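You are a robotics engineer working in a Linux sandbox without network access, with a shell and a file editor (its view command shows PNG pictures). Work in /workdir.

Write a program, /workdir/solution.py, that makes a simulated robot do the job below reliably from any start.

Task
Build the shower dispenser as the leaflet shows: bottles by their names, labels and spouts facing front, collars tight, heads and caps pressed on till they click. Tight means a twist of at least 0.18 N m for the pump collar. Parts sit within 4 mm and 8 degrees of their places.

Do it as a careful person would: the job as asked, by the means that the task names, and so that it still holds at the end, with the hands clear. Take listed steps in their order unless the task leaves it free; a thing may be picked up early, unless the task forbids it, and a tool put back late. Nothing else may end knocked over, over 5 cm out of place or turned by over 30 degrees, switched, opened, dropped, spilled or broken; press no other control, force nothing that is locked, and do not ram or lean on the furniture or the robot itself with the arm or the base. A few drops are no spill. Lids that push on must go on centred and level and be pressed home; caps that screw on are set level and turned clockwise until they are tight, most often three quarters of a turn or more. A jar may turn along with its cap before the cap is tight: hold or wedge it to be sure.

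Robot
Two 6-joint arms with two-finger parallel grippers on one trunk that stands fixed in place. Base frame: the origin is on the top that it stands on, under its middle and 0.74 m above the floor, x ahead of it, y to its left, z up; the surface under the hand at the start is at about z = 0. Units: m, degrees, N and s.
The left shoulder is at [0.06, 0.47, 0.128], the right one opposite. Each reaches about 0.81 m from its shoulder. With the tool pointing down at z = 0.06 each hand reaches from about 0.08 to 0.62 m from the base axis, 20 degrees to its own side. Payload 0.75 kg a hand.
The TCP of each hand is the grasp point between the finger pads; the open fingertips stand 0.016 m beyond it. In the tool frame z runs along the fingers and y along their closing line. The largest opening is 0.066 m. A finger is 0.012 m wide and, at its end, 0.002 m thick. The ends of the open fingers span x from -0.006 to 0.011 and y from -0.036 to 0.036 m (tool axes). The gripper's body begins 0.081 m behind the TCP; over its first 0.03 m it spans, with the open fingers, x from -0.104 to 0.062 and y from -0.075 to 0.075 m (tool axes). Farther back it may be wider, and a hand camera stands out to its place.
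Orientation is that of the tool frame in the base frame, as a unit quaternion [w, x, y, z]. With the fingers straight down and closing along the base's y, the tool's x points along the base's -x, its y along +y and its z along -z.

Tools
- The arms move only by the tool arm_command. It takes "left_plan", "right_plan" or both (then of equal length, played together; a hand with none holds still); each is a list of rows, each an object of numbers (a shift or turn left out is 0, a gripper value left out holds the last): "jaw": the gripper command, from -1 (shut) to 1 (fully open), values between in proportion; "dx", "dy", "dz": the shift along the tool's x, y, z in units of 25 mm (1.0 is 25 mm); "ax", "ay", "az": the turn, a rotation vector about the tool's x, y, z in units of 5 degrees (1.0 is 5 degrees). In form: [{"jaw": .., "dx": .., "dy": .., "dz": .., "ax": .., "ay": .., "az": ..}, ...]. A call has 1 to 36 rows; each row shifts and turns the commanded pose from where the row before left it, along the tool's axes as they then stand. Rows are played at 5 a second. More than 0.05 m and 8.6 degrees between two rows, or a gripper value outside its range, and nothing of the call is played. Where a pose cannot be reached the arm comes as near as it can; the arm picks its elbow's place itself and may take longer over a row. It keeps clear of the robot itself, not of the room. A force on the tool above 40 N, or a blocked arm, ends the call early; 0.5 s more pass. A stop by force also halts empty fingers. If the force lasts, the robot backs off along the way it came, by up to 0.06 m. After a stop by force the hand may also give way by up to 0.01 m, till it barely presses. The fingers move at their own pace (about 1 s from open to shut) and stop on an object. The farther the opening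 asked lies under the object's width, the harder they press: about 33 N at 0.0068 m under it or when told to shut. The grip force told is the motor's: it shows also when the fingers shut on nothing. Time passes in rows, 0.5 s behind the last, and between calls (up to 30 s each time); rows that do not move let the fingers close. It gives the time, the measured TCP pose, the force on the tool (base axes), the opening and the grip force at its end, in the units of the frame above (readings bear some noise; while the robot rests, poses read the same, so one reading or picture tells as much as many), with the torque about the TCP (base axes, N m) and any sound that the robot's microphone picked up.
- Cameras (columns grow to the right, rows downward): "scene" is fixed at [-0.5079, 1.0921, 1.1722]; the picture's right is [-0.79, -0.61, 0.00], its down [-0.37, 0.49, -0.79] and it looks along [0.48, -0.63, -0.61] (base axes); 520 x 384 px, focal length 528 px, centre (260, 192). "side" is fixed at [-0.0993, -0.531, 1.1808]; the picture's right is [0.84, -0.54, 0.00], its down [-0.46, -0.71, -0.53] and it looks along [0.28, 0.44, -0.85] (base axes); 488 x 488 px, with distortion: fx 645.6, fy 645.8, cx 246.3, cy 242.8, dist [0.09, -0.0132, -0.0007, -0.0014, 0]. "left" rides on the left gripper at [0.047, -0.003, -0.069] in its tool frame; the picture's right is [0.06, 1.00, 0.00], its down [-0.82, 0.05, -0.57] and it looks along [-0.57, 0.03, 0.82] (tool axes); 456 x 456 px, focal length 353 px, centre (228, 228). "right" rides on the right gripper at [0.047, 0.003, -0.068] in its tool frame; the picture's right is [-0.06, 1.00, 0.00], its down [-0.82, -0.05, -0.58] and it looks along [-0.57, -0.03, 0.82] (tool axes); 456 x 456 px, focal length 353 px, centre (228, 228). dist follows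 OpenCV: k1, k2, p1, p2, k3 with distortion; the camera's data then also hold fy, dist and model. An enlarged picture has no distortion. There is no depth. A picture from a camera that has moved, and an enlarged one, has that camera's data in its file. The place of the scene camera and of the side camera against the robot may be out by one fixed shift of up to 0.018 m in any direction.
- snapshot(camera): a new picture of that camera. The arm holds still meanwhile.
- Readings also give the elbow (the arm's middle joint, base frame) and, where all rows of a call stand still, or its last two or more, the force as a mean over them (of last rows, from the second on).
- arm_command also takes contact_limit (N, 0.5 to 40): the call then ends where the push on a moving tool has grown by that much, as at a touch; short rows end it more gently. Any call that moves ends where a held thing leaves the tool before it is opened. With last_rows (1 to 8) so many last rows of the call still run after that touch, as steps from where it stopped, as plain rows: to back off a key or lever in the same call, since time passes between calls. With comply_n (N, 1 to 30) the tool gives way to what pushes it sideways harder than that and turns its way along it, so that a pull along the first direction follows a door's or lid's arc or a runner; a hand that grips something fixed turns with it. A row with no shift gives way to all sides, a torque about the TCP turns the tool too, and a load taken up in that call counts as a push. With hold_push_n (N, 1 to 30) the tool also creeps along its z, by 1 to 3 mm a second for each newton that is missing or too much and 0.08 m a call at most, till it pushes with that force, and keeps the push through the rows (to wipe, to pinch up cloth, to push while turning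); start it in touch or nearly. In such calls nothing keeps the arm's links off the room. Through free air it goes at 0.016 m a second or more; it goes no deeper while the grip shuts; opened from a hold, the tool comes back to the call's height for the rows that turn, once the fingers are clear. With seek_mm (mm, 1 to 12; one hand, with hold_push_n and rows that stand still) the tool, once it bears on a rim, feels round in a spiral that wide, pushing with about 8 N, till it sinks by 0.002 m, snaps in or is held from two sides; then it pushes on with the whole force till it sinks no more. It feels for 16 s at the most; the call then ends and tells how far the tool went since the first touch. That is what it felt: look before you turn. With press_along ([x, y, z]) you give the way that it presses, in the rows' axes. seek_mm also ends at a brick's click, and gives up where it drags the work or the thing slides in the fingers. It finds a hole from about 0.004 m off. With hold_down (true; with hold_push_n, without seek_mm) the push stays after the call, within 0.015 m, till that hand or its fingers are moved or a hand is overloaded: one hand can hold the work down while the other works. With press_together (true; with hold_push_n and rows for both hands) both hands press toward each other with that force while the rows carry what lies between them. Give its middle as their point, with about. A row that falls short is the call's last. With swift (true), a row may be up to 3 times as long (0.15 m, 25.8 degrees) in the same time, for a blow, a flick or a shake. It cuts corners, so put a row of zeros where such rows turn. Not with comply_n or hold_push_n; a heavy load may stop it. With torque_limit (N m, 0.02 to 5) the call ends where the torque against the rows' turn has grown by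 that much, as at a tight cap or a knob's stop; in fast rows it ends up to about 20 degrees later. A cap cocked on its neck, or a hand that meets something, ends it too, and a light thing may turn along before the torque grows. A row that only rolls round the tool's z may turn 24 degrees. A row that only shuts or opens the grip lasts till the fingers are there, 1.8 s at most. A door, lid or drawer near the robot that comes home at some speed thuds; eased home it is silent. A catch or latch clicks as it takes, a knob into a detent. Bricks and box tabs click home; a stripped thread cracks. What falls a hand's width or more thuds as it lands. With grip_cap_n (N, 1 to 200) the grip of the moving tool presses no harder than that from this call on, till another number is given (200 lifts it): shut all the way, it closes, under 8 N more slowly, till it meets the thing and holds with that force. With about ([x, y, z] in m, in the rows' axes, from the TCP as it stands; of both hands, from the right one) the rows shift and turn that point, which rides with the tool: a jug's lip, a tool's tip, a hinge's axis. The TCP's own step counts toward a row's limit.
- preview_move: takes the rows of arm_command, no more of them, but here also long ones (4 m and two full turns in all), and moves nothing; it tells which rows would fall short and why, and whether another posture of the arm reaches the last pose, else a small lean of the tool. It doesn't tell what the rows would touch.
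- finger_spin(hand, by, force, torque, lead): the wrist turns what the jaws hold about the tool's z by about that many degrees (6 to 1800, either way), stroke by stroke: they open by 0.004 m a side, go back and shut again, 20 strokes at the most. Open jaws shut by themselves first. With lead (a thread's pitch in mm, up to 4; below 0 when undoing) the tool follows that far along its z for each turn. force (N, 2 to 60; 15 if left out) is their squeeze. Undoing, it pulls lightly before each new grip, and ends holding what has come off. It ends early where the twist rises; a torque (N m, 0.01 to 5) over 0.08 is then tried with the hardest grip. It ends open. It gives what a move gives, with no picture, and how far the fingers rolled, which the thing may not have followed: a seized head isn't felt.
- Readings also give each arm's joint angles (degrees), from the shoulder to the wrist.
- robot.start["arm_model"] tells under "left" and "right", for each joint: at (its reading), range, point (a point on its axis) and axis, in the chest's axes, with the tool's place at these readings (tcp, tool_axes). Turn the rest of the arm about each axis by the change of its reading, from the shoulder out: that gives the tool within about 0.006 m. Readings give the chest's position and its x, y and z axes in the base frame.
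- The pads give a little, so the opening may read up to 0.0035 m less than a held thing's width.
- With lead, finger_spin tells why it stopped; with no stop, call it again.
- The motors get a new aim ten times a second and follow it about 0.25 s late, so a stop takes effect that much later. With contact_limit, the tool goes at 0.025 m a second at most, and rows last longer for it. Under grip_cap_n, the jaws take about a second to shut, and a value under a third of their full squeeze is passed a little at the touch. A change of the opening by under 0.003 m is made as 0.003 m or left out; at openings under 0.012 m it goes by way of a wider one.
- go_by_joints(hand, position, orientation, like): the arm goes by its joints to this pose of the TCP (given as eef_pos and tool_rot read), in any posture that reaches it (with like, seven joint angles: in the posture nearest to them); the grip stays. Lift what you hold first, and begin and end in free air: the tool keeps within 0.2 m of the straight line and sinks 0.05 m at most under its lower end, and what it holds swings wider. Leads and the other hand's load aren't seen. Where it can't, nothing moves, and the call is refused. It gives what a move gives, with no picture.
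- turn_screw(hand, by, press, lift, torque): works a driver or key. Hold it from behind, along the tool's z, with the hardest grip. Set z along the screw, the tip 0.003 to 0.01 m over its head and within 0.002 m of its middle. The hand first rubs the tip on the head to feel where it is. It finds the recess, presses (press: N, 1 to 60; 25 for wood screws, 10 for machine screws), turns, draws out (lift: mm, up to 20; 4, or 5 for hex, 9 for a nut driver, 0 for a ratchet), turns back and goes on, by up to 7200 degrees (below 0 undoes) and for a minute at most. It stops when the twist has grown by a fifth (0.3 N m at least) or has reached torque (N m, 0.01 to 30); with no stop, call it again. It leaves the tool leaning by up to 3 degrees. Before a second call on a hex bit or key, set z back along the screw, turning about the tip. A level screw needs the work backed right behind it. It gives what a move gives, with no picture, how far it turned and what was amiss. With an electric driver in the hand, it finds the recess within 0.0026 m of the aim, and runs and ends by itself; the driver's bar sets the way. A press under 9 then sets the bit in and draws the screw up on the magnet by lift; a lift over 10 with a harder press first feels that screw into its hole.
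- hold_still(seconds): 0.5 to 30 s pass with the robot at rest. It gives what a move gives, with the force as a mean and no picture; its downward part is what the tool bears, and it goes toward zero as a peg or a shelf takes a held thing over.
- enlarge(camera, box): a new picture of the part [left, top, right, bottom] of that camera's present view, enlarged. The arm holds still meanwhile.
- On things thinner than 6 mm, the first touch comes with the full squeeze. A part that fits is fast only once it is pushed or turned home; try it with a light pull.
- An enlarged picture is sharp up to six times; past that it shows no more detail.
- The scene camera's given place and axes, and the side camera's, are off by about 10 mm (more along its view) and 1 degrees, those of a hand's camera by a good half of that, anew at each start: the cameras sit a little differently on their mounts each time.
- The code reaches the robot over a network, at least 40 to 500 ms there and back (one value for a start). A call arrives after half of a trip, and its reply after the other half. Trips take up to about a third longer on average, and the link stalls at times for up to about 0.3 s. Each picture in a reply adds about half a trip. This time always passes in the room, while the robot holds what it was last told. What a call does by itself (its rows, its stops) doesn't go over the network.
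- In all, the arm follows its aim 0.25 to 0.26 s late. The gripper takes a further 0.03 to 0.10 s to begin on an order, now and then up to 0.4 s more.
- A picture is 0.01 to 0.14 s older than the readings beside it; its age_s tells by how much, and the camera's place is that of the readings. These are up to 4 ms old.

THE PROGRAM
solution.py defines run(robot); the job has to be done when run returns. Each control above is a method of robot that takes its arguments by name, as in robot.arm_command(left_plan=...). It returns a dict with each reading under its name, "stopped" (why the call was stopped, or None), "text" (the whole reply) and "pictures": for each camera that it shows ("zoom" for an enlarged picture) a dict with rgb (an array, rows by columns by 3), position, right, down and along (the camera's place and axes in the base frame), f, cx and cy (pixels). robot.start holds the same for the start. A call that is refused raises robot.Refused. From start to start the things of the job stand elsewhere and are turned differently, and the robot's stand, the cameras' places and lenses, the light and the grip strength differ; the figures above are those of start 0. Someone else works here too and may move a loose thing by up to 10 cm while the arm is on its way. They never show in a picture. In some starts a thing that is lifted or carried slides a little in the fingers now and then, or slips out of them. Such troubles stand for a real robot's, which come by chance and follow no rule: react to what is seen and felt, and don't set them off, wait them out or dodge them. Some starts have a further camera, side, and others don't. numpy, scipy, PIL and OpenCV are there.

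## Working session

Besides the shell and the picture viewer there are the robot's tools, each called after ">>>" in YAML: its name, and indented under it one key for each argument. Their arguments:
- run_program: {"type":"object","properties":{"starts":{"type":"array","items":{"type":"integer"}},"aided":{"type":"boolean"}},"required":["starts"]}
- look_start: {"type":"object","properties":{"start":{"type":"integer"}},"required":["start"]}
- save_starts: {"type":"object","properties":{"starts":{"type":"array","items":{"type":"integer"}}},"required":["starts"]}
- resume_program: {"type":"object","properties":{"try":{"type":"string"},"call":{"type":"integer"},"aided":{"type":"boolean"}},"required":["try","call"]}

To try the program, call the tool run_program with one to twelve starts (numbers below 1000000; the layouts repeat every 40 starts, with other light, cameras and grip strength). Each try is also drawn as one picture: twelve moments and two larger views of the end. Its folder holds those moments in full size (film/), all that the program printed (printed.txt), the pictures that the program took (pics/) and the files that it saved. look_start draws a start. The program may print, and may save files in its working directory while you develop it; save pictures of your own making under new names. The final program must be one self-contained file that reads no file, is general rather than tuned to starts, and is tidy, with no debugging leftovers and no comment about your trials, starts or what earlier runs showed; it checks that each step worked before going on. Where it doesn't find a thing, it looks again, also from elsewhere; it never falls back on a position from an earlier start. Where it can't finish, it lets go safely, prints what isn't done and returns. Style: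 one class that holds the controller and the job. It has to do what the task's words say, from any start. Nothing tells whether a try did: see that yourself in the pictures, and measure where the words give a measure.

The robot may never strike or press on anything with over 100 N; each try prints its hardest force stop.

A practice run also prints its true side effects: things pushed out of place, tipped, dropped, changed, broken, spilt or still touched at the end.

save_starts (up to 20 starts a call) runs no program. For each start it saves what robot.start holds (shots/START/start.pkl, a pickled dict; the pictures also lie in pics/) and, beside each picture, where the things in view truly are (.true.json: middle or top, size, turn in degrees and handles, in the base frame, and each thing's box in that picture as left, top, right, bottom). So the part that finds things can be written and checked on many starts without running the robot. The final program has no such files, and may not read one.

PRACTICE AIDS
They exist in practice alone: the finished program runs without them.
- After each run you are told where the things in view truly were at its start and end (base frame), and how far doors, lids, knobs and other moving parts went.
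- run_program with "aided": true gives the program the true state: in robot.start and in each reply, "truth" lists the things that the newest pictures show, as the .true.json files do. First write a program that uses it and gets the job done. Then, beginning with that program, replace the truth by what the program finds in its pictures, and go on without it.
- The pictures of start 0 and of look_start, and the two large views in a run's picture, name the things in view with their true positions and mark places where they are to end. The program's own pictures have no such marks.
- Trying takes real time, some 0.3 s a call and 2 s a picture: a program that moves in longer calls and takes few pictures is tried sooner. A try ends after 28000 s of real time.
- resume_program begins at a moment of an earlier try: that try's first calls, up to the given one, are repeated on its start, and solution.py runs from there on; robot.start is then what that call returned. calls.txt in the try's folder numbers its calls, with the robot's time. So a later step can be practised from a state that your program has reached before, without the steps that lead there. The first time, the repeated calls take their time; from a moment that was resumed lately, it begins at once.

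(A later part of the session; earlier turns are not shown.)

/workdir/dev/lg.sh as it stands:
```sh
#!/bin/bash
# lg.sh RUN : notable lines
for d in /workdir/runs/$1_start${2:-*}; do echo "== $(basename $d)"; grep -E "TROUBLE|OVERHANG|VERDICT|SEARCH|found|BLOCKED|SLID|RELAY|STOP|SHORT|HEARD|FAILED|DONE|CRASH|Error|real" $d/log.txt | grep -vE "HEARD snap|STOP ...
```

>>> run_program:
  starts: [0,1,2,3,4,5,6,7,8,9,10,11]
  aided: true

```text
start 0: the program ran to its end; ended at 1894 s after 1012 calls; force stops 0; side effects: none; picture: runs/034_start0/film.png
truly, at the start (base frame, m): lock bar middle [0.311, 0.341, 0.004], turned -95.0 degrees; drip grid middle [0.186, 0.314, 0.007], turned -82.0 degrees; shampoo dispenser bottle middle [0.391, 0.299, 0.056], turned 84.0 degrees; soap pump middle [0.478, -0.16, 0.074], turned -100.0 degrees; conditioner dispenser bottle middle [0.422, 0.369, 0.056], turned 12.0 degrees; soap pump middle [0.469, -0.21, 0.074], turned -100.0 degrees; shower gel dispenser bottle middle [0.393, 0.166, 0.056], turned -171.0 degrees; soap pump middle [0.46, -0.259, 0.074], turned -100.0 degrees; pump collar middle [0.313, -0.155, 0.008], turned -59.0 degrees; pump head middle [0.244, -0.125, 0.009], turned -80.0 degrees; pump collar middle [0.376, -0.187, 0.008], turned -70.0 degrees; pump head middle [0.107, -0.215, 0.009], turned -121.0 degrees; pump collar middle [0.336, -0.307, 0.008], turned -54.0 degrees; pump head middle [0.203, -0.206, 0.009], turned -59.0 degrees; lock cap middle [0.147, 0.095, 0.008], turned -50.0 degrees; lock cap middle [0.157, -0.034, 0.008], turned -61.0 degrees
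truly, at the end (base frame, m): lock bar middle [0.299, 0.051, 0.115], turned 90.0 degrees; drip grid middle [0.244, 0.05, 0.029], turned -90.0 degrees; shampoo dispenser bottle middle [0.3, 0.122, 0.078], turned -90.0 degrees; soap pump middle [0.3, 0.122, 0.1], turned -39.0 degrees; conditioner dispenser bottle middle [0.3, 0.05, 0.078], turned -92.0 degrees; soap pump middle [0.301, 0.05, 0.1], turned -90.0 degrees; shower gel dispenser bottle middle [0.3, -0.022, 0.078], turned -91.0 degrees; soap pump middle [0.3, -0.021, 0.1], turned 10.0 degrees; pump collar middle [0.3, 0.122, 0.131], turned -140.0 degrees; pump head middle [0.285, 0.122, 0.162], turned -88.0 degrees; pump collar middle [0.3, 0.05, 0.131], turned 30.0 degrees; pump head middle [0.285, -0.021, 0.162], turned -92.0 degrees; pump collar middle [0.3, -0.022, 0.131], turned 12.0 degrees; pump head middle [0.286, 0.05, 0.162], turned -90.0 degrees; lock cap middle [0.3, 0.163, 0.127], turned 12.0 degrees; lock cap middle [0.3, -0.063, 0.127], turned 44.0 degrees
DONE
16 seen, worst 2.2 mm 2 deg; OK

start 1: the program ran to its end; ended at 1860 s after 993 calls; force stops 0; side effects: none; picture: runs/034_start1/film.png
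truly, at the start (base frame, m): lock bar middle [0.198, 0.236, 0.004], turned -102.0 degrees; drip grid middle [0.051, 0.223, 0.007], turned -77.0 degrees; shampoo dispenser bottle middle [0.304, 0.199, 0.056], turned 89.0 degrees; soap pump middle [0.38, -0.314, 0.074], turned -87.0 degrees; conditioner dispenser bottle middle [0.401, 0.252, 0.056], turned -5.0 degrees; soap pump middle [0.383, -0.364, 0.074], turned -87.0 degrees; shower gel dispenser bottle middle [0.321, 0.123, 0.056], turned -110.0 degrees; soap pump middle [0.385, -0.414, 0.074], turned -87.0 degrees; pump collar middle [0.257, -0.312, 0.008], turned -71.0 degrees; pump head middle [0.095, -0.275, 0.009], turned -112.0 degrees; pump collar middle [0.296, -0.376, 0.008], turned -103.0 degrees; pump head middle [0.171, -0.286, 0.009], turned -85.0 degrees; pump collar middle [0.247, -0.46, 0.008], turned -118.0 degrees; pump head middle [0.189, -0.365, 0.009], turned 144.0 degrees; lock cap middle [0.11, -0.068, 0.008], turned -63.0 degrees; lock cap middle [0.07, -0.157, 0.008], turned -33.0 degrees
truly, at the end (base frame, m): lock bar middle [0.248, -0.101, 0.115], turned 89.0 degrees; drip grid middle [0.194, -0.101, 0.029], turned -91.0 degrees; shampoo dispenser bottle middle [0.25, -0.029, 0.078], turned -92.0 degrees; soap pump middle [0.25, -0.029, 0.1], turned -51.0 degrees; conditioner dispenser bottle middle [0.25, -0.101, 0.078], turned -91.0 degrees; soap pump middle [0.25, -0.101, 0.1], turned 43.0 degrees; shower gel dispenser bottle middle [0.248, -0.173, 0.078], turned -91.0 degrees; soap pump middle [0.249, -0.173, 0.1], turned -40.0 degrees; pump collar middle [0.25, -0.029, 0.131], turned 59.0 degrees; pump head middle [0.235, -0.1, 0.162], turned -91.0 degrees; pump collar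 middle [0.25, -0.101, 0.131], turned 8.0 degrees; pump head middle [0.235, -0.028, 0.162], turned -91.0 degrees; pump collar middle [0.248, -0.173, 0.131], turned -21.0 degrees; pump head middle [0.234, -0.172, 0.162], turned -91.0 degrees; lock cap middle [0.25, 0.012, 0.127], turned -41.0 degrees; lock cap middle [0.248, -0.214, 0.127], turned -171.0 degrees
DONE
16 seen, worst 2.3 mm 1 deg; OK

start 2: the program ran to its end; ended at 1348 s after 749 calls; force stops 0; side effects: none; picture: runs/034_start2/film.png
truly, at the start (base frame, m): lock bar middle [0.475, 0.168, 0.004], turned -96.0 degrees; drip grid middle [0.231, 0.382, 0.007], turned -138.0 degrees; shampoo dispenser bottle middle [0.41, 0.371, 0.056], turned -85.0 degrees; soap pump middle [0.439, -0.088, 0.074], turned -78.0 degrees; conditioner dispenser bottle middle [0.445, 0.456, 0.056], turned -1.0 degrees; soap pump middle [0.449, -0.137, 0.074], turned -78.0 degrees; shower gel dispenser bottle middle [0.25, 0.248, 0.056], turned -118.0 degrees; soap pump middle [0.459, -0.186, 0.074], turned -78.0 degrees; pump collar middle [0.288, -0.129, 0.008], turned 75.0 degrees; pump head middle [0.159, -0.051, 0.009], turned -125.0 degrees; pump collar middle [0.357, -0.186, 0.008], turned -16.0 degrees; pump head middle [0.165, -0.178, 0.009], turned -110.0 degrees; pump collar middle [0.387, -0.265, 0.008], turned -92.0 degrees; pump head middle [0.302, -0.317, 0.009], turned -107.0 degrees; lock cap middle [0.087, 0.078, 0.008], turned 103.0 degrees; lock cap middle [0.155, 0.065, 0.008], turned 11.0 degrees
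truly, at the end (base frame, m): lock bar middle [0.294, 0.022, 0.115], turned -89.0 degrees; drip grid middle [0.239, 0.022, 0.029], turned 91.0 degrees; shampoo dispenser bottle middle [0.293, 0.095, 0.078], turned -91.0 degrees; soap pump middle [0.293, 0.095, 0.1], turned -90.0 degrees; conditioner dispenser bottle middle [0.294, 0.023, 0.078], turned -89.0 degrees; soap pump middle [0.295, 0.025, 0.1], turned -61.0 degrees; shower gel dispenser bottle middle [0.297, -0.049, 0.078], turned -89.0 degrees; soap pump middle [0.296, -0.047, 0.1], turned -45.0 degrees; pump collar middle [0.293, 0.095, 0.131], turned -8.0 degrees; pump head middle [0.159, -0.051, 0.009], turned -125.0 degrees; pump collar middle [0.357, -0.186, 0.008], turned -16.0 degrees; pump head middle [0.165, -0.178, 0.009], turned -110.0 degrees; pump collar middle [0.387, -0.265, 0.008], turned -92.0 degrees; pump head middle [0.302, -0.317, 0.009], turned -107.0 degrees; lock cap middle [0.297, -0.09, 0.127], turned 163.0 degrees; lock cap middle [0.292, 0.136, 0.127], turned 116.0 degrees
Trying again: the collar is not on its neck
Trying again: the collar is not on its neck
Trying again: the collar is not on its neck
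Trying again: the collar is not on its neck
FAILED the collar is not on its neck
16 seen, worst 308.3 mm 36 deg; BAD(5) pump head 196mm 36deg, pump collar 193mm 0deg, pump head 231mm 21deg

start 3: the program ran to its end; ended at 2672 s after 1237 calls; force stops 0; side effects: none; picture: runs/034_start3/film.png
truly, at the start (base frame, m): lock bar middle [0.185, 0.219, 0.004], turned -8.0 degrees; drip grid middle [0.487, 0.148, 0.007], turned -109.0 degrees; shampoo dispenser bottle middle [0.362, 0.223, 0.056], turned 77.0 degrees; soap pump middle [0.477, -0.136, 0.074], turned -89.0 degrees; conditioner dispenser bottle middle [0.295, 0.356, 0.056], turned -41.0 degrees; soap pump middle [0.477, -0.186, 0.074], turned -89.0 degrees; shower gel dispenser bottle middle [0.395, 0.131, 0.056], turned -55.0 degrees; soap pump middle [0.478, -0.236, 0.074], turned -89.0 degrees; pump collar middle [0.38, -0.192, 0.008], turned -105.0 degrees; pump head middle [0.105, -0.091, 0.009], turned -97.0 degrees; pump collar middle [0.296, -0.244, 0.008], turned -96.0 degrees; pump head middle [0.183, -0.194, 0.009], turned -46.0 degrees; pump collar middle [0.374, -0.342, 0.008], turned -121.0 degrees; pump head middle [0.296, -0.353, 0.009], turned -87.0 degrees; lock cap middle [0.189, 0.055, 0.008], turned 82.0 degrees; lock cap middle [0.245, -0.172, 0.008], turned 82.0 degrees
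truly, at the end (base frame, m): lock bar middle [0.295, -0.003, 0.115], turned -93.0 degrees; drip grid middle [0.239, 0.0, 0.029], turned 87.0 degrees; shampoo dispenser bottle middle [0.298, 0.07, 0.078], turned -93.0 degrees; soap pump middle [0.298, 0.07, 0.1], turned -71.0 degrees; conditioner dispenser bottle middle [0.295, -0.003, 0.078], turned -93.0 degrees; soap pump middle [0.295, -0.002, 0.1], turned -101.0 degrees; shower gel dispenser bottle middle [0.292, -0.074, 0.078], turned -93.0 degrees; soap pump middle [0.292, -0.074, 0.1], turned -66.0 degrees; pump collar middle [0.298, 0.07, 0.131], turned -99.0 degrees; pump head middle [0.283, 0.071, 0.162], turned -92.0 degrees; pump collar middle [0.295, -0.003, 0.131], turned -73.0 degrees; pump head middle [0.28, -0.005, 0.162], turned -79.0 degrees; pump collar middle [0.292, -0.074, 0.131], turned 20.0 degrees; pump head middle [0.277, -0.073, 0.162], turned -92.0 degrees; lock cap middle [0.301, 0.11, 0.127], turned 169.0 degrees; lock cap middle [0.289, -0.115, 0.127], turned -143.0 degrees
Trying again: the shower gel bottle slipped out of the fingers
Trying again: the shower gel bottle does not go into its seat
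Trying again: the shower gel bottle does not go into its seat
DONE
16 seen, worst 2.8 mm 14 deg; BAD(1) pump head 3mm 14deg

start 4: the program ran to its end; ended at 1763 s after 963 calls; force stops 0; side effects: none; picture: runs/034_start4/film.png
truly, at the start (base frame, m): lock bar middle [0.261, 0.381, 0.004], turned -92.0 degrees; drip grid middle [0.005, 0.242, 0.007], turned -161.0 degrees; shampoo dispenser bottle middle [0.347, 0.355, 0.056], turned -101.0 degrees; soap pump middle [0.421, -0.157, 0.074], turned -117.0 degrees; conditioner dispenser bottle middle [0.349, 0.451, 0.056], turned -115.0 degrees; soap pump middle [0.398, -0.202, 0.074], turned -117.0 degrees; shower gel dispenser bottle middle [0.349, 0.171, 0.056], turned -32.0 degrees; soap pump middle [0.375, -0.246, 0.074], turned -117.0 degrees; pump collar middle [0.334, -0.062, 0.008], turned -26.0 degrees; pump head middle [0.091, 0.034, 0.009], turned 28.0 degrees; pump collar middle [0.265, -0.152, 0.008], turned -108.0 degrees; pump head middle [0.186, -0.147, 0.009], turned -148.0 degrees; pump collar middle [0.275, -0.228, 0.008], turned -83.0 degrees; pump head middle [0.059, -0.143, 0.009], turned -63.0 degrees; lock cap middle [0.087, 0.116, 0.008], turned -57.0 degrees; lock cap middle [0.139, -0.078, 0.008], turned 60.0 degrees
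truly, at the end (base frame, m): lock bar middle [0.2, 0.056, 0.115], turned -65.0 degrees; drip grid middle [0.15, 0.032, 0.029], turned -65.0 degrees; shampoo dispenser bottle middle [0.169, 0.121, 0.078], turned -66.0 degrees; soap pump middle [0.17, 0.12, 0.1], turned -51.0 degrees; conditioner dispenser bottle middle [0.2, 0.055, 0.078], turned -65.0 degrees; soap pump middle [0.199, 0.055, 0.1], turned -66.0 degrees; shower gel dispenser bottle middle [0.23, -0.01, 0.078], turned -66.0 degrees; soap pump middle [0.23, -0.01, 0.1], turned -57.0 degrees; pump collar middle [0.169, 0.121, 0.131], turned -8.0 degrees; pump head middle [0.091, 0.034, 0.009], turned 28.0 degrees; pump collar middle [0.2, 0.055, 0.131], turned -180.0 degrees; pump head middle [0.186, -0.147, 0.009], turned -148.0 degrees; pump collar middle [0.23, -0.01, 0.131], turned -18.0 degrees; pump head middle [0.059, -0.143, 0.009], turned -63.0 degrees; lock cap middle [0.152, 0.158, 0.127], turned 73.0 degrees; lock cap middle [0.247, -0.047, 0.127], turned 39.0 degrees
Trying again: the collar is not on its neck
Trying again: the collar is not on its neck
Trying again: the collar is not on its neck
Trying again: the collar is not on its neck
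FAILED the collar is not on its neck
16 seen, worst 254.5 mm 93 deg; BAD(3) pump head 181mm 93deg, pump head 204mm 83deg, pump head 254mm 2deg

start 5: the program ran to its end; ended at 2133 s after 1101 calls; force stops 1, the hardest at 45 N; side effects: none; picture: runs/034_start5/film.png
truly, at the start (base frame, m): lock bar middle [0.21, 0.441, 0.004], turned -74.0 degrees; drip grid middle [0.134, 0.238, 0.007], turned -166.0 degrees; shampoo dispenser bottle middle [0.548, 0.259, 0.056], turned 73.0 degrees; soap pump middle [0.413, -0.1, 0.074], turned -60.0 degrees; conditioner dispenser bottle middle [0.411, 0.336, 0.056], turned -178.0 degrees; soap pump middle [0.438, -0.144, 0.074], turned -60.0 degrees; shower gel dispenser bottle middle [0.435, 0.19, 0.056], turned -162.0 degrees; soap pump middle [0.462, -0.187, 0.074], turned -60.0 degrees; pump collar middle [0.285, -0.119, 0.008], turned -81.0 degrees; pump head middle [0.179, -0.093, 0.009], turned -67.0 degrees; pump collar middle [0.321, -0.229, 0.008], turned -107.0 degrees; pump head middle [0.18, -0.172, 0.009], turned -60.0 degrees; pump collar middle [0.302, -0.294, 0.008], turned -80.0 degrees; pump head middle [0.15, -0.27, 0.009], turned -97.0 degrees; lock cap middle [0.129, 0.159, 0.008], turned 23.0 degrees; lock cap middle [0.176, 0.043, 0.008], turned 150.0 degrees
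truly, at the end (base frame, m): lock bar middle [0.3, 0.046, 0.115], turned 90.0 degrees; drip grid middle [0.244, 0.044, 0.029], turned 90.0 degrees; shampoo dispenser bottle middle [0.3, 0.117, 0.078], turned -90.0 degrees; soap pump middle [0.301, 0.117, 0.1], turned 11.0 degrees; conditioner dispenser bottle middle [0.299, 0.046, 0.078], turned -90.0 degrees; soap pump middle [0.298, 0.045, 0.1], turned -20.0 degrees; shower gel dispenser bottle middle [0.3, -0.028, 0.078], turned -89.0 degrees; soap pump middle [0.3, -0.028, 0.1], turned -34.0 degrees; pump collar middle [0.3, 0.117, 0.131], turned -8.0 degrees; pump head middle [0.286, 0.117, 0.162], turned -90.0 degrees; pump collar middle [0.299, 0.046, 0.131], turned 34.0 degrees; pump head middle [0.284, 0.045, 0.162], turned -90.0 degrees; pump collar middle [0.3, -0.028, 0.131], turned 58.0 degrees; pump head middle [0.285, -0.028, 0.162], turned -91.0 degrees; lock cap middle [0.299, 0.158, 0.127], turned -82.0 degrees; lock cap middle [0.3, -0.068, 0.127], turned -107.0 degrees
Trying again: stopped in row 1 (right hand): the force on the tool passed its limit at 45 N (the readings are from after the stop); the commanded pose is now the measured one
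DONE
16 seen, worst 2.2 mm 1 deg; OK

start 6: the program ran to its end; ended at 2111 s after 1144 calls; force stops 0; side effects: none; picture: runs/034_start6/film.png
truly, at the start (base frame, m): lock bar middle [0.393, 0.443, 0.004], turned 1.0 degrees; drip grid middle [0.153, 0.288, 0.007], turned -25.0 degrees; shampoo dispenser bottle middle [0.334, 0.151, 0.056], turned 90.0 degrees; soap pump middle [0.411, -0.326, 0.074], turned -92.0 degrees; conditioner dispenser bottle middle [0.338, 0.275, 0.056], turned -73.0 degrees; soap pump middle [0.409, -0.375, 0.074], turned -92.0 degrees; shower gel dispenser bottle middle [0.387, 0.041, 0.056], turned -2.0 degrees; soap pump middle [0.408, -0.425, 0.074], turned -92.0 degrees; pump collar middle [0.392, -0.137, 0.008], turned -100.0 degrees; pump head middle [0.187, -0.239, 0.009], turned 117.0 degrees; pump collar middle [0.295, -0.324, 0.008], turned -103.0 degrees; pump head middle [0.173, -0.342, 0.009], turned -83.0 degrees; pump collar middle [0.287, -0.414, 0.008], turned 100.0 degrees; pump head middle [0.098, -0.347, 0.009], turned -50.0 degrees; lock cap middle [0.18, -0.082, 0.008], turned -128.0 degrees; lock cap middle [0.134, -0.182, 0.008], turned 30.0 degrees
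truly, at the end (base frame, m): lock bar middle [0.293, -0.044, 0.115], turned 93.0 degrees; drip grid middle [0.236, -0.048, 0.029], turned -87.0 degrees; shampoo dispenser bottle middle [0.289, 0.027, 0.078], turned -89.0 degrees; soap pump middle [0.289, 0.027, 0.1], turned -77.0 degrees; conditioner dispenser bottle middle [0.293, -0.044, 0.078], turned -87.0 degrees; soap pump middle [0.292, -0.044, 0.1], turned -59.0 degrees; shower gel dispenser bottle middle [0.295, -0.117, 0.078], turned -88.0 degrees; soap pump middle [0.295, -0.117, 0.1], turned -64.0 degrees; pump collar middle [0.289, 0.027, 0.131], turned -169.0 degrees; pump head middle [0.275, 0.026, 0.162], turned -86.0 degrees; pump collar middle [0.293, -0.044, 0.131], turned -139.0 degrees; pump head middle [0.278, -0.045, 0.162], turned -87.0 degrees; pump collar middle [0.295, -0.117, 0.131], turned 114.0 degrees; pump head middle [0.28, -0.118, 0.162], turned -87.0 degrees; lock cap middle [0.287, 0.068, 0.127], turned -110.0 degrees; lock cap middle [0.298, -0.158, 0.127], turned 123.0 degrees
DONE
16 seen, worst 2.7 mm 2 deg; OK

start 7: the program ran to its end; ended at 1954 s after 1069 calls; force stops 0; side effects: none; picture: runs/034_start7/film.png
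truly, at the start (base frame, m): lock bar middle [0.194, 0.254, 0.004], turned -62.0 degrees; drip grid middle [0.11, 0.084, 0.007], turned 4.0 degrees; shampoo dispenser bottle middle [0.484, 0.205, 0.056], turned -107.0 degrees; soap pump middle [0.416, -0.199, 0.074], turned -59.0 degrees; conditioner dispenser bottle middle [0.377, 0.426, 0.056], turned -139.0 degrees; soap pump middle [0.442, -0.242, 0.074], turned -59.0 degrees; shower gel dispenser bottle middle [0.467, -0.038, 0.056], turned 56.0 degrees; soap pump middle [0.468, -0.285, 0.074], turned -59.0 degrees; pump collar middle [0.297, -0.224, 0.008], turned -108.0 degrees; pump head middle [0.143, -0.2, 0.009], turned 125.0 degrees; pump collar middle [0.299, -0.284, 0.008], turned -91.0 degrees; pump head middle [0.216, -0.226, 0.009], turned -84.0 degrees; pump collar middle [0.318, -0.394, 0.008], turned -82.0 degrees; pump head middle [0.097, -0.339, 0.009], turned -95.0 degrees; lock cap middle [0.097, -0.014, 0.008], turned 131.0 degrees; lock cap middle [0.184, -0.081, 0.008], turned 33.0 degrees
truly, at the end (base frame, m): lock bar middle [0.295, -0.048, 0.115], turned 92.0 degrees; drip grid middle [0.239, -0.05, 0.029], turned -88.0 degrees; shampoo dispenser bottle middle [0.294, 0.024, 0.078], turned -88.0 degrees; soap pump middle [0.294, 0.024, 0.1], turned -28.0 degrees; conditioner dispenser bottle middle [0.295, -0.047, 0.078], turned -89.0 degrees; soap pump middle [0.296, -0.048, 0.1], turned -99.0 degrees; shower gel dispenser bottle middle [0.298, -0.12, 0.078], turned -91.0 degrees; soap pump middle [0.298, -0.12, 0.1], turned -31.0 degrees; pump collar middle [0.294, 0.024, 0.131], turned -96.0 degrees; pump head middle [0.281, -0.048, 0.162], turned -87.0 degrees; pump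 collar middle [0.295, -0.047, 0.131], turned -82.0 degrees; pump head middle [0.279, 0.024, 0.162], turned -88.0 degrees; pump collar middle [0.298, -0.12, 0.131], turned 36.0 degrees; pump head middle [0.283, -0.12, 0.162], turned -89.0 degrees; lock cap middle [0.3, -0.161, 0.127], turned 179.0 degrees; lock cap middle [0.292, 0.065, 0.127], turned 139.0 degrees
DONE
16 seen, worst 1.5 mm 3 deg; OK

start 8: the program ran to its end; ended at 1870 s after 952 calls; force stops 1, the hardest at 41 N; side effects: none; picture: runs/034_start8/film.png
truly, at the start (base frame, m): lock bar middle [0.27, 0.337, 0.004], turned 98.0 degrees; drip grid middle [0.089, 0.202, 0.007], turned -104.0 degrees; shampoo dispenser bottle middle [0.44, 0.315, 0.056], turned -54.0 degrees; soap pump middle [0.467, -0.193, 0.074], turned -87.0 degrees; conditioner dispenser bottle middle [0.454, 0.449, 0.056], turned -144.0 degrees; soap pump middle [0.469, -0.243, 0.074], turned -87.0 degrees; shower gel dispenser bottle middle [0.431, 0.211, 0.056], turned -100.0 degrees; soap pump middle [0.472, -0.293, 0.074], turned -87.0 degrees; pump collar middle [0.345, -0.114, 0.008], turned -97.0 degrees; pump head middle [0.144, -0.117, 0.009], turned 41.0 degrees; pump collar middle [0.37, -0.219, 0.008], turned -78.0 degrees; pump head middle [0.309, -0.233, 0.009], turned -92.0 degrees; pump collar middle [0.35, -0.317, 0.008], turned -89.0 degrees; pump head middle [0.194, -0.345, 0.009], turned -142.0 degrees; lock cap middle [0.175, -0.029, 0.008], turned -76.0 degrees; lock cap middle [0.139, 0.04, 0.008], turned -85.0 degrees
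truly, at the end (base frame, m): lock bar middle [0.312, 0.053, 0.115], turned -82.0 degrees; drip grid middle [0.258, 0.045, 0.029], turned -82.0 degrees; shampoo dispenser bottle middle [0.303, 0.123, 0.078], turned -85.0 degrees; soap pump middle [0.303, 0.123, 0.1], turned 12.0 degrees; conditioner dispenser bottle middle [0.313, 0.052, 0.078], turned -85.0 degrees; soap pump middle [0.312, 0.052, 0.1], turned -56.0 degrees; shower gel dispenser bottle middle [0.323, -0.019, 0.078], turned -82.0 degrees; soap pump middle [0.324, -0.019, 0.1], turned -37.0 degrees; pump collar middle [0.303, 0.123, 0.131], turned 157.0 degrees; pump head middle [0.144, -0.117, 0.009], turned 41.0 degrees; pump collar middle [0.313, 0.052, 0.131], turned -19.0 degrees; pump head middle [0.309, -0.233, 0.009], turned -92.0 degrees; pump collar middle [0.323, -0.019, 0.131], turned -9.0 degrees; pump head middle [0.194, -0.345, 0.009], turned -142.0 degrees; lock cap middle [0.328, -0.06, 0.127], turned -116.0 degrees; lock cap middle [0.297, 0.164, 0.127], turned 54.0 degrees
Trying again: stopped in row 3 (left hand): the held thing left the tool; the commanded pose is now the measured one
Trying again: stopped in row 3 (left hand): the held thing left the tool; the commanded pose is now the measured one
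Trying again: the collar is not on its neck
Trying again: the collar is not on its neck
Trying again: the collar is not on its neck
Trying again: stopped in row 5 (right hand): the force on the tool passed its limit at 41 N (the readings are from after the stop); the commanded pose is now the measured one
FAILED the collar is not on its neck
16 seen, worst 376.5 mm 123 deg; BAD(3) pump head 244mm 123deg, pump head 262mm 10deg, pump head 376mm 60deg

start 9: the program ran to its end; ended at 2211 s after 1214 calls; force stops 0; side effects: none; picture: runs/034_start9/film.png
truly, at the start (base frame, m): lock bar middle [0.464, 0.321, 0.004], turned -95.0 degrees; drip grid middle [0.244, 0.269, 0.007], turned 49.0 degrees; shampoo dispenser bottle middle [0.365, 0.311, 0.056], turned 21.0 degrees; soap pump middle [0.42, -0.273, 0.074], turned -97.0 degrees; conditioner dispenser bottle middle [0.378, 0.474, 0.056], turned -52.0 degrees; soap pump middle [0.414, -0.323, 0.074], turned -97.0 degrees; shower gel dispenser bottle middle [0.455, 0.11, 0.056], turned -81.0 degrees; soap pump middle [0.408, -0.372, 0.074], turned -97.0 degrees; pump collar middle [0.168, -0.09, 0.008], turned -134.0 degrees; pump head middle [0.142, -0.164, 0.009], turned 120.0 degrees; pump collar middle [0.297, -0.17, 0.008], turned -53.0 degrees; pump head middle [0.214, -0.227, 0.009], turned -85.0 degrees; pump collar middle [0.297, -0.294, 0.008], turned -85.0 degrees; pump head middle [0.302, -0.228, 0.009], turned -96.0 degrees; lock cap middle [0.153, -0.003, 0.008], turned -28.0 degrees; lock cap middle [0.192, -0.041, 0.008], turned -97.0 degrees
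truly, at the end (base frame, m): lock bar middle [0.294, 0.004, 0.115], turned 92.0 degrees; drip grid middle [0.237, 0.002, 0.029], turned -88.0 degrees; shampoo dispenser bottle middle [0.292, 0.077, 0.078], turned -89.0 degrees; soap pump middle [0.292, 0.076, 0.1], turned -59.0 degrees; conditioner dispenser bottle middle [0.294, 0.004, 0.078], turned -89.0 degrees; soap pump middle [0.294, 0.005, 0.1], turned -62.0 degrees; shower gel dispenser bottle middle [0.296, -0.068, 0.078], turned -87.0 degrees; soap pump middle [0.296, -0.068, 0.1], turned -161.0 degrees; pump collar middle [0.292, 0.077, 0.131], turned -168.0 degrees; pump head middle [0.277, 0.076, 0.162], turned -88.0 degrees; pump collar middle [0.294, 0.004, 0.131], turned -57.0 degrees; pump head middle [0.282, -0.071, 0.163], turned -78.0 degrees; pump collar middle [0.296, -0.068, 0.131], turned -49.0 degrees; pump head middle [0.279, 0.004, 0.163], turned -89.0 degrees; lock cap middle [0.29, 0.118, 0.127], turned 94.0 degrees; lock cap middle [0.298, -0.108, 0.127], turned 161.0 degrees
Trying again: the shower gel bottle does not go into its seat
Trying again: stopped in row 3 (left hand): the held thing left the tool; the commanded pose is now the measured one
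Trying again: the pump head is no longer on its seat
DONE
16 seen, worst 2.7 mm 10 deg; BAD(1) pump head 3mm 10deg

start 10: the program ran to its end; ended at 2205 s after 1053 calls; force stops 0; side effects: none; picture: runs/034_start10/film.png
truly, at the start (base frame, m): lock bar middle [0.313, 0.382, 0.004], turned -94.0 degrees; drip grid middle [0.159, 0.215, 0.007], turned 107.0 degrees; shampoo dispenser bottle middle [0.423, 0.269, 0.056], turned -52.0 degrees; soap pump middle [0.411, -0.345, 0.074], turned -97.0 degrees; conditioner dispenser bottle middle [0.508, 0.269, 0.056], turned 46.0 degrees; soap pump middle [0.405, -0.395, 0.074], turned -97.0 degrees; shower gel dispenser bottle middle [0.425, 0.113, 0.056], turned -70.0 degrees; soap pump middle [0.399, -0.444, 0.074], turned -97.0 degrees; pump collar middle [0.384, -0.184, 0.008], turned -57.0 degrees; pump head middle [0.336, -0.251, 0.009], turned -64.0 degrees; pump collar middle [0.414, -0.268, 0.008], turned -62.0 degrees; pump head middle [0.184, -0.226, 0.009], turned 127.0 degrees; pump collar middle [0.313, -0.379, 0.008], turned -119.0 degrees; pump head middle [0.215, -0.403, 0.009], turned -79.0 degrees; lock cap middle [0.11, -0.026, 0.008], turned 152.0 degrees; lock cap middle [0.134, -0.072, 0.008], turned -69.0 degrees
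truly, at the end (base frame, m): lock bar middle [0.296, -0.049, 0.115], turned 91.0 degrees; drip grid middle [0.24, -0.049, 0.029], turned 91.0 degrees; shampoo dispenser bottle middle [0.295, 0.024, 0.078], turned -91.0 degrees; soap pump middle [0.295, 0.024, 0.1], turned -64.0 degrees; conditioner dispenser bottle middle [0.296, -0.048, 0.078], turned -91.0 degrees; soap pump middle [0.296, -0.048, 0.1], turned -57.0 degrees; shower gel dispenser bottle middle [0.297, -0.12, 0.078], turned -90.0 degrees; soap pump middle [0.298, -0.12, 0.1], turned 43.0 degrees; pump collar middle [0.295, 0.024, 0.131], turned -95.0 degrees; pump head middle [0.28, 0.023, 0.162], turned -89.0 degrees; pump collar middle [0.296, -0.048, 0.131], turned 110.0 degrees; pump head middle [0.281, -0.048, 0.162], turned -89.0 degrees; pump collar middle [0.297, -0.12, 0.131], turned -67.0 degrees; pump head middle [0.283, -0.12, 0.162], turned -89.0 degrees; lock cap middle [0.294, 0.065, 0.127], turned 157.0 degrees; lock cap middle [0.298, -0.161, 0.127], turned 158.0 degrees
DONE
16 seen, worst 1.3 mm 2 deg; OK

start 11: the program ran to its end; ended at 561 s after 296 calls; force stops 0; side effects: none; picture: runs/034_start11/film.png
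truly, at the start (base frame, m): lock bar middle [0.186, 0.247, 0.004], turned -84.0 degrees; drip grid middle [-0.011, 0.256, 0.007], turned -55.0 degrees; shampoo dispenser bottle middle [0.287, 0.253, 0.056], turned -11.0 degrees; soap pump middle [0.333, -0.243, 0.074], turned -91.0 degrees; conditioner dispenser bottle middle [0.399, 0.367, 0.056], turned 46.0 degrees; soap pump middle [0.332, -0.293, 0.074], turned -91.0 degrees; shower gel dispenser bottle middle [0.327, -0.013, 0.056], turned 171.0 degrees; soap pump middle [0.331, -0.343, 0.074], turned -91.0 degrees; pump collar middle [0.243, -0.262, 0.008], turned -99.0 degrees; pump head middle [0.164, -0.254, 0.009], turned 25.0 degrees; pump collar middle [0.199, -0.328, 0.008], turned -113.0 degrees; pump head middle [0.029, -0.231, 0.009], turned 43.0 degrees; pump collar middle [0.241, -0.388, 0.008], turned -64.0 degrees; lock cap middle [0.083, 0.014, 0.008], turned 19.0 degrees; glass cleaner trigger middle [0.535, 0.553, 0.225], turned to -0.0 degrees (shut 0.0, open 20.0); pump stand middle [0.332, -0.293, 0.054], turned -91.0 degrees
truly, at the end (base frame, m): lock bar middle [0.2, -0.051, 0.115], turned -90.0 degrees; drip grid middle [0.144, -0.05, 0.029], turned 90.0 degrees; shampoo dispenser bottle middle [0.2, 0.022, 0.078], turned -91.0 degrees; soap pump middle [0.333, -0.243, 0.074], turned -91.0 degrees; conditioner dispenser bottle middle [0.2, -0.051, 0.078], turned -90.0 degrees; soap pump middle [0.332, -0.293, 0.074], turned -91.0 degrees; shower gel dispenser bottle middle [0.201, -0.122, 0.078], turned -90.0 degrees; soap pump middle [0.331, -0.343, 0.074], turned -91.0 degrees; pump collar middle [0.243, -0.262, 0.008], turned -99.0 degrees; pump head middle [0.164, -0.254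, 0.009], turned 25.0 degrees; pump collar middle [0.199, -0.328, 0.008], turned -113.0 degrees; pump head middle [0.029, -0.231, 0.009], turned 43.0 degrees; pump collar middle [0.241, -0.388, 0.008], turned -64.0 degrees; pump head middle [0.081, -0.324, 0.009], turned -117.0 degrees; lock cap middle [0.083, 0.014, 0.008], turned 19.0 degrees; lock cap middle [0.062, -0.102, 0.008], turned 4.0 degrees
truly, parts that move: glass cleaner trigger turns from 0 (shut) to 20 (open) degrees: -0 at the start, -0 to -0 on the way, -0 at the end
Trying again: no arm can bring the lock cap to its place
Trying again: no arm can bring the lock cap to its place
Trying again: no arm can bring the lock cap to its place
Trying again: no arm can bring the lock cap to its place
FAILED no arm can bring the lock cap to its place
16 seen, worst 295.0 mm 133 deg; BAD(11) pump 181mm 0deg, pump 217mm 0deg, pump 257mm 0deg
```

```bash
cd /workdir && cp -r src src_034 && N=22 dev/lg.sh 034
```

```text
== 034_start0
#609  SEARCH pump collar
#615  found (0.409 -0.094 -0.000 y-0 t0)
#888    lower [ 0.5 -1.  12.2] -> [ 0.7 -0.3  6.  -0.8 -0.5 -0.2] BLOCKED
#947    lower [-0.1 -0.3 12.2] -> [ 0.1  0.3  6.9 -0.4 -0.3 -0. ] BLOCKED
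#1000    lower [ 0.4 -0.3 10.7] -> [ 1.7  1.1  5.   0.9 -0.7 -0.2] BLOCKED
#1011 DONE
#1012 VERDICT 16 seen, worst 2.2 mm 2 deg; OK
#1012 real 2067 cpu 96
== 034_start1
#216    lower [-0.3  0.3 17.4] -> [ 0.3  0.4  9.5 -0.4 -0.  -0. ] BLOCKED
#992 DONE
#993 VERDICT 16 seen, worst 2.3 mm 1 deg; OK
#993 real 2070 cpu 86
== 034_start10
#118    grip [-0.3 -0.5 -0.8 -0.6 -3.9 -0.1] q0.65 w0.0451 SLID
#171    lower [-0.5  0.2 17.4] -> [ 0.5 -0.1 11.3 -0.3 -0.1  0.1] BLOCKED
#179    lower [ 0.4  0.2 17.6] -> [ 0.2 -0.3 11.  -0.3 -0.1  0.1] BLOCKED
#188    lower [-0.1  0.3 19. ] -> [ 0.9 -0.4 11.9 -0.3  0.1  0.3] BLOCKED
#196    lower [ 0.2  0.3 18. ] -> [ 0.4  0.5 10.6 -0.2 -0.1  0. ] BLOCKED
#327    lower [-0.3 -0.5 15.2] -> [-0.3  0.8  8.5 -0.3 -0.3  0.4] BLOCKED
#395    lower [ 0.5  0.1 14.8] -> [ 0.2  0.9  8.6  0.5 -0.5  0.3] BLOCKED
#439    grip [-3.5 -0.1  4.7 -0.2  4.2  0.1] q0.68 w0.0108 SLID
#932    lower [ 0.2 -0.2 10.7] -> [ 0.1  0.8  5.  -0.7 -0.4  0.2] BLOCKED
#984    lower [ 0.2 -0.5 10.7] -> [ 1.2  1.4  5.7  0.7 -0.7 -0.2] BLOCKED
#1039    lower [-0.1  0.2 11.3] -> [ 1.1  0.3  5.6  0.8 -0.5  0.1] BLOCKED
#1052 DONE
#1053 VERDICT 16 seen, worst 1.3 mm 2 deg; OK
#1053 real 2325 cpu 89
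== 034_start11
#258    OVERHANG -0.004
#287  TROUBLE no arm can bring the lock cap to its place
#289  TROUBLE no arm can bring the lock cap to its place
#291  TROUBLE no arm can bring the lock cap to its place
#293  TROUBLE no arm can bring the lock cap to its place
#295  TROUBLE no arm can bring the lock cap to its place
#295 FAILED no arm can bring the lock cap to its place
#296 VERDICT 16 seen, worst 295.0 mm 133 deg; BAD(11) pump 181mm 0deg, pump 217mm 0deg, pump 257mm 0deg
#296 real 522 cpu 79
== 034_start2
#134    lower [-0.4 -0.1 17.1] -> [ 0.1  0.1 10.7 -0.2  0.  -0.1] BLOCKED
#253    grip [-1.9  0.3  6.6  0.   3.4  0.3] q0.54 w0.0448 SLID
#263    lower [ 0.  -0.2 18.5] -> [ 0.3 -2.8  9.9 -1.  -0.2  0.2] BLOCKED
#273    lower [ 0.2  0.3 18.6] -> [ 1.3 -0.5 10.7 -0.4 -0.3  0.3] BLOCKED
#283    lower [-0.5  0.1 18. ] -> [-0.4 -2.6  9.4 -1.  -0.4 -0.4] BLOCKED
#285    grip [-1.2 -0.3 -1.2  0.3 -7.7 -0. ] q0.48 w0.0448 SLID
#468    grip [-4.3 -0.4  5.2 -0.1  4.   0. ] q0.64 w0.0106 SLID
#572    grip [ 0.7 -0.1 -1.7 -0.6 -3.8  0.1] q0.65 w0.0106 SLID
#707   STOP stopped in row 2 (left hand): the held thing left the tool; the commanded pose is now the measured one
#724  TROUBLE the collar is not on its neck
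#730  TROUBLE the collar is not on its neck
#736  TROUBLE the collar is not on its neck
#742  TROUBLE the collar is not on its neck
#748  TROUBLE the collar is not on its neck
#748 FAILED the collar is not on its neck
#749 VERDICT 16 seen, worst 308.3 mm 36 deg; BAD(5) pump head 196mm 36deg, pump collar 193mm 0deg, pump head 231mm 21deg
#749 real 1285 cpu 77
== 034_start3
#116   STOP stopped in row 8 (left hand): the held thing left the tool; the commanded pose is now the measured one
#116  TROUBLE the shower gel bottle slipped out of the fingers
#118  SEARCH shower gel bottle
#125  found (0.390 0.133 -0.000 y34 t0)
#154    lower [ 1.4 -2.6 19.8] -> [-0.7 -2.4  8.1 -1.1 -0.2 -0.3] BLOCKED
#156    grip [ 0.6 -0.  -0.5 -0.1 -4.2 -0.3] q0.60 w0.0451 SLID
#166    lower [ 0.9 -0.5 20.1] -> [-0.7 -2.6  8.9 -0.6 -0.2  0. ] BLOCKED
#168    grip [ 0.2 -0.4 -2.5 -0.4 -3.8 -0.1] q0.65 w0.0451 SLID
#176    lower [-0.1  0.3 18.7] -> [-1.6 -2.7 10.8 -0.8 -0.  -0.3] BLOCKED
#188    lower [ 0.1  0.  17.7] -> [-0.1 -3.1 10.7 -1.  -0.   0.5] BLOCKED
#190    grip [-1.1 -0.3 -1.1  0.  -8.5 -0.3] q0.71 w0.0451 SLID
#197    lower [-0.2  0.4 18.5] -> [ 1.5 -2.9 12.6 -1.  -0.5 -0.3] BLOCKED
#205    lower [-0.2  0.5 18.3] -> [ 0.9 -1.  11.6 -0.6 -0.3 -0. ] BLOCKED
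#205  TROUBLE the shower gel bottle does not go into its seat
#237    grip [-1.   0.3  7.  -0.4  3.6 -0.1] q0.69 w0.0448 SLID
#249    lower [ 0.5 -0.2 22.7] -> [-0.9 -3.7  4.1 -1.5 -0.2  0.2] BLOCKED
#262    lower [ 1.8 -2.6 21.7] -> [-1.4 -1.8  4.7 -0.7 -0.  -0.3] BLOCKED
#264    grip [  0.2   0.1  -6.8   0.3 -12.7  -0.1] q0.61 w0.0451 SLID
#274    lower [-0.1  0.4 18.2] -> [-1.8 -3.1  3.3 -1.1 -0.  -0.3] BLOCKED
#288    lower [ 0.3  0.2 17. ] -> [-0.  -1.6  3.7 -0.7 -0.1 -0.2] BLOCKED
#302    lower [ 0.8  0.6 17. ] -> [-0.5 -2.6  3.5 -1.  -0.1  0.1] BLOCKED
#316    lower [-0.1  0.1 16.8] -> [-0.3 -1.7  3.6 -0.7 -0.3 -0.1] BLOCKED
== 034_start4
#170    lower [ 0.4  0.2 18.2] -> [-1.1 -0.9  9.7 -0.6 -0.1  0. ] BLOCKED
#382  plan right 165 20 1.25 [41 13 94  1 53 -5] RELAY (0.247 0.029 0.037 y-0 t0)
#498    grip [-2.  -0.3  1.9 -0.2  3.8  0.1] q0.58 w0.0108 SLID
#595  SEARCH pump collar
#603  found (0.426 -0.049 0.000 y-0 t0)
#922   STOP stopped in row 1 (left hand): the held thing left the tool; the commanded pose is now the measured one
#938  TROUBLE the collar is not on its neck
#944  TROUBLE the collar is not on its neck
#950  TROUBLE the collar is not on its neck
#956  TROUBLE the collar is not on its neck
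#962  TROUBLE the collar is not on its neck
#962 FAILED the collar is not on its neck
#963 VERDICT 16 seen, worst 254.5 mm 93 deg; BAD(3) pump head 181mm 93deg, pump head 204mm 83deg, pump head 254mm 2deg
#963 real 1861 cpu 86
== 034_start5
#421    lower [ -0.3   0.2 101.3] -> [ 0.4  0.   8.4  0.3 -0.1 -0. ] BLOCKED
#469    grip [-2.7 -0.5  4.8 -0.   4.3  0. ] q0.57 w0.0106 SLID
#681  SEARCH pump collar
#687  found (0.306 -0.179 -0.000 y-0 t0)
#794   STOP stopped in row 2 (left hand): the held thing left the tool; the commanded pose is now the measured one
#909   STOP stopped in row 1 (right hand): the force on the tool passed its limit at 45 N (the readings are from after the
#909  TROUBLE stopped in row 1 (right hand): the force on the tool passed its limit at 45 N (the readings are from after the stop); the comm
#962  SEARCH pump head
#970  found (0.194 -0.088 -0.000 y23 t0)
#991  SEARCH base
#993  found (0.302 0.044 0.000 y0 t0)
#1100 DONE
#1101 VERDICT 16 seen, worst 2.2 mm 1 deg; OK
#1101 real 2384 cpu 103
== 034_start6
#109  plan left 0 0 0.19 [-52  41  56   0  85 126] RELAY (0.140 -0.000 0.000 y-45 t0)
#285    lower [ 0.  -0.1 27.7] -> [ 0.5 -0.6 17.3 -0.7 -0.5  0.1] BLOCKED
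#451    lower [  0.2   0.1 102.6] -> [ 0.9  1.  24.1  0.3 -0.2  0.1] BLOCKED
#556    grip [ 0.5  0.3 -2.3 -0.3 -3.9 -0. ] q0.67 w0.0105 SLID
#620    lower [ 0.3 -0.3 39.4] -> [-0.2  0.7 13.6  0.2 -0.1  0.1] BLOCKED
#768    lower [ 0.3 -0.2 39.3] -> [ 0.6  1.5 16.4  0.9 -0.7  0.1] BLOCKED
#892    lower [-0.   0.4 40.1] -> [ 0.3  1.8 13.3  0.9 -0.6  0.2] BLOCKED
#894    grip [ -0.5  -0.1  -1.9  -0.1 -24.   -0. ] q0.87 w0.0308 SLID
#1025    lower [ 0.1  0.1 11.4] -> [ 0.5 -0.1  6.  -0.6 -0.2  0.1] BLOCKED
#1079    lower [ 0.  -0.1 10.5] -> [ 0.7  1.3  5.   0.8 -0.7 -0.2] BLOCKED
#1131    lower [-0.  -0.3 12.1] -> [ 1.3  1.4  5.2  0.8 -0.6  0. ] BLOCKED
#1143 DONE
#1144 VERDICT 16 seen, worst 2.7 mm 2 deg; OK
#1144 real 2431 cpu 95
== 034_start7
#130    grip [ 0.9  0.1  6.5  0.1 -0.4 -0.1] q0.73 w0.0450 SLID
#1002  plan right 300 -30 1.27 [ 48  -2 145  16  66  14] RELAY (0.140 -0.040 0.000 y45 t0)
#1068 DONE
#1069 VERDICT 16 seen, worst 1.5 mm 3 deg; OK
#1069 real 2177 cpu 92
== 034_start8
#155    grip [ 0.5  0.3 10.3  0.8 -0.   0.5] q0.63 w0.0450 SLID
#229    grip [ 1.  -0.2  3.7  0.4  0.1  0. ] q0.80 w0.0392 SLID
#401    grip [-1.8 -0.1  2.  -0.   4.2  0. ] q0.52 w0.0104 SLID
#597   STOP stopped in row 3 (left hand): the held thing left the tool; the commanded pose is now the measured one
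#597  TROUBLE stopped in row 3 (left hand): the held thing left the tool; the commanded pose is now the measured one
#611   STOP stopped in row 11 (left hand): the held thing left the tool; the commanded pose is now the measured one
#651   STOP stopped in row 3 (left hand): the held thing left the tool; the commanded pose is now the measured one
#651  TROUBLE stopped in row 3 (left hand): the held thing left the tool; the commanded pose is now the measured one
#661   STOP stopped in row 12 (left hand): the held thing left the tool; the commanded pose is now the measured one
#903   STOP stopped in row 18 (right hand): the held thing left the tool; the commanded pose is now the measured one
#923  TROUBLE the collar is not on its neck
#929  TROUBLE the collar is not on its neck
#935  TROUBLE the collar is not on its neck
#945   STOP stopped in row 5 (right hand): the force on the tool passed its limit at 41 N (the readings are from after the
#945  TROUBLE stopped in row 5 (right hand): the force on the tool passed its limit at 41 N (the readings are from after the stop); the comm
#951  TROUBLE the collar is not on its neck
#951 FAILED the collar is not on its neck
#952 VERDICT 16 seen, worst 376.5 mm 123 deg; BAD(3) pump head 244mm 123deg, pump head 262mm 10deg, pump head 376mm 60deg
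#952 real 2055 cpu 81
== 034_start9
#85    grip [ 0.5  0.7  3.2  0.9  0.2 -0. ] q0.99 w0.0249 SLID
#133    lower [-0.7 -0.9 27.3] -> [-0.6 -1.1 25.1 -0.8 -0.3 -0.1] BLOCKED
#135    grip [-1.6 -0.9 11.8  0.1  6.6 -0.7] q0.59 w0.0448 SLID
#145    lower [-0.   0.4 11.5] -> [ 0.2 -0.3 10.4 -0.7 -0.   0.3] BLOCKED
#147    grip [ 1.5 -0.4  1.6  0.1  7.7  0.4] q0.61 w0.0448 SLID
#158    lower [-0.6  0.1 15.7] -> [-0.8 -0.1  7.2 -0.3 -0.1 -0.1] BLOCKED
#165    lower [-0.5  0.2 17.5] -> [-0.4 -0.3 21.5 -0.5 -0.3 -0.1] BLOCKED
#173    lower [ 0.9  0.7 29.3] -> [ 0.3 -0.6 20.  -0.6 -0.2 -0.3] BLOCKED
#184    lower [-0.5 -0.4 14.8] -> [ 0.9  0.4 11.  -0.3 -0.1 -0. ] BLOCKED
#184  TROUBLE the shower gel bottle does not go into its seat
#188    grip [ 3.6  0.5 -2.   1.1 17.8 -0.7] q0.66 w0.0451 SLID
#471    grip [-3.1 -0.6  7.5 -0.4  8.   0.2] q0.47 w0.0106 SLID
#488    lower [  0.3   0.1 101.6] -> [-0.2  2.  92.5  1.1 -0.2  0. ] BLOCKED
#497    lower [ -0.4  -0.2 101.7] -> [ 0.8  1.4 92.4  1.1 -0.3 -0.4] BLOCKED
#729   STOP stopped in row 3 (left hand): the held thing left the tool; the commanded pose is now the measured one
#729  TROUBLE stopped in row 3 (left hand): the held thing left the tool; the commanded pose is now the measured one
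#743   STOP stopped in row 10 (left hand): the held thing left the tool; the commanded pose is now the measured one
#1046    grip [-0.4 -0.   0.2  1.5 -0.5 -5.4] q0.77 w0.0196 SLID
#1059    lower [ 0.1 -0.2 14.3] -> [ 0.4 -0.6 10.9 -0.4 -0.7 -0.4] BLOCKED
#1061    grip [ -3.3  -0.3   4.  -10.3   0.   27.9] q0.41 w0.0193 SLID
#1076   HEARD thud arm_command
#1082  TROUBLE the pump head is no longer on its seat
```

```bash
cd /workdir && awk -F'[# ]' '$2>=650 && $2<=730' runs/034_start2/log.txt | cut -c1-170; echo; awk -F'[# ]' '$2>=895 && $2<=945' runs/034_start4/log.txt | cut -c1-170; echo;  awk -F'[# ]' '$2>=580 && $2<=670' runs/034_start8/log.txt | cut -c1-170
```

```text
#652    tighten refit [0.4 1.  0.9 0.2 0.2 0. ] q0.88 n29 
#660    stroke -154:0.03 -81:0.03 -9:0.06 63:0.11 135:0.01 w0.0308 False
#667    tighten refit [-0.3  0.1  0.1  0.4  0.  -0. ] q0.89 n27 
#675    stroke -153:0.03 -82:0.02 -9:0.04 63:0.06 135:0.07 w0.0316 False
#682    tighten refit [-0.2  0.1 -0.1  0.2  0.   0. ] q0.94 n25 
#690    stroke -154:0.07 -82:0.06 -10:0.05 63:0.02 135:0.07 w0.0308 False
#697    tighten refit [ 0.3  0.3 -0.2  0.1  0.1  0. ] q0.96 n24 
#707   STOP stopped in row 2 (left hand): the held thing left the tool; the commanded pose is now the measured one
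#717    stroke -153:0.05 -81:0.04 -9:0.06 62:0.11 134:0.23 136:0.23 139:-0.02 140:0.02 143:-0.00 145:0.02 147:0.03 149:0.03 151:0.07 153:0.02 155:0.02 156:-0.00 158:0.03 
#724    tighten refit [-4.9  1.8  2.4 -0.2 -0.4  0. ] q0.40 n29 
#724  TROUBLE the collar is not on its neck
#730    tighten refit [-4.8  4.3  4.1 -0.4 -0.6  0. ] q0.32 n36 
#730  TROUBLE the collar is not on its neck

#903    stroke -153:0.07 -81:0.05 -9:0.08 63:0.01 135:0.05 w0.0308 False
#910    tighten refit [-0.3 -0.  -0.6  0.1  0.5  0. ] q0.90 n34 
#922   STOP stopped in row 1 (left hand): the held thing left the tool; the commanded pose is now the measured one
#931    stroke -153:0.10 -81:0.02 -9:0.04 63:0.11 134:0.16 136:0.25 139:0.06 139:0.00 141:0.05 143:0.01 145:0.06 147:0.03 149:0.03 151:0.05 153:0.05 155:0.06 157:0.06 w0.
#938    tighten refit [-3.6 -0.1 -0.9 -0.  -0.3  0. ] q0.28 n33 
#938  TROUBLE the collar is not on its neck
#944    tighten refit [-0.5  0.3  0.9  0.2 -0.1 -0. ] q0.35 n31 
#944  TROUBLE the collar is not on its neck

#582    stroke -153:0.04 -81:0.04 -9:0.09 62:0.02 135:0.05 w0.0317 False
#589    tighten refit [0.  0.1 0.2 0.1 0.  0. ] q0.96 n29 
#596    stroke -153:0.07 -81:0.05 -9:0.06 63:0.05 135:0.09 w0.0216 False
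#597   STOP stopped in row 3 (left hand): the held thing left the tool; the commanded pose is now the measured one
#597  TROUBLE stopped in row 3 (left hand): the held thing left the tool; the commanded pose is now the measured one
#604    tighten refit [-4.   0.4  0.7 -0.7 -0.3 -0. ] q0.52 n33 
#611   STOP stopped in row 11 (left hand): the held thing left the tool; the commanded pose is now the measured one
#624    stroke -153:0.00 -111:-0.06 -109:0.01 -108:-0.04 -106:0.01 -103:0.04 -102:0.02 -99:0.03 -97:0.02 -96:0.04 -94:-0.01 -91:0.03 -89:0.02 -88:0.00 w0.0000 False
#630    tighten refit [-0.7  2.2 -4.2 -1.   0.2 -0. ] q0.50 n34 
#637   STOP stopped in row 11 (left hand): the torque grew by the amount asked; the commanded pose is now the measured one
#650    stroke -153:0.03 -116:-0.06 -115:0.06 -113:0.12 -112:0.10 -110:0.15 -108:0.21 -106:0.23 -104:0.27 -103:0.25 -99:-0.01 -98:0.17 -96:0.18 -94:0.23 w0.0140 False
#651   STOP stopped in row 3 (left hand): the held thing left the tool; the commanded pose is now the measured one
#651  TROUBLE stopped in row 3 (left hand): the held thing left the tool; the commanded pose is now the measured one
#657    tighten refit [-2.1  1.4  0.8 -0.5 -0.3  0. ] q0.53 n32 
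#661   STOP stopped in row 12 (left hand): the held thing left the tool; the commanded pose is now the measured one
```

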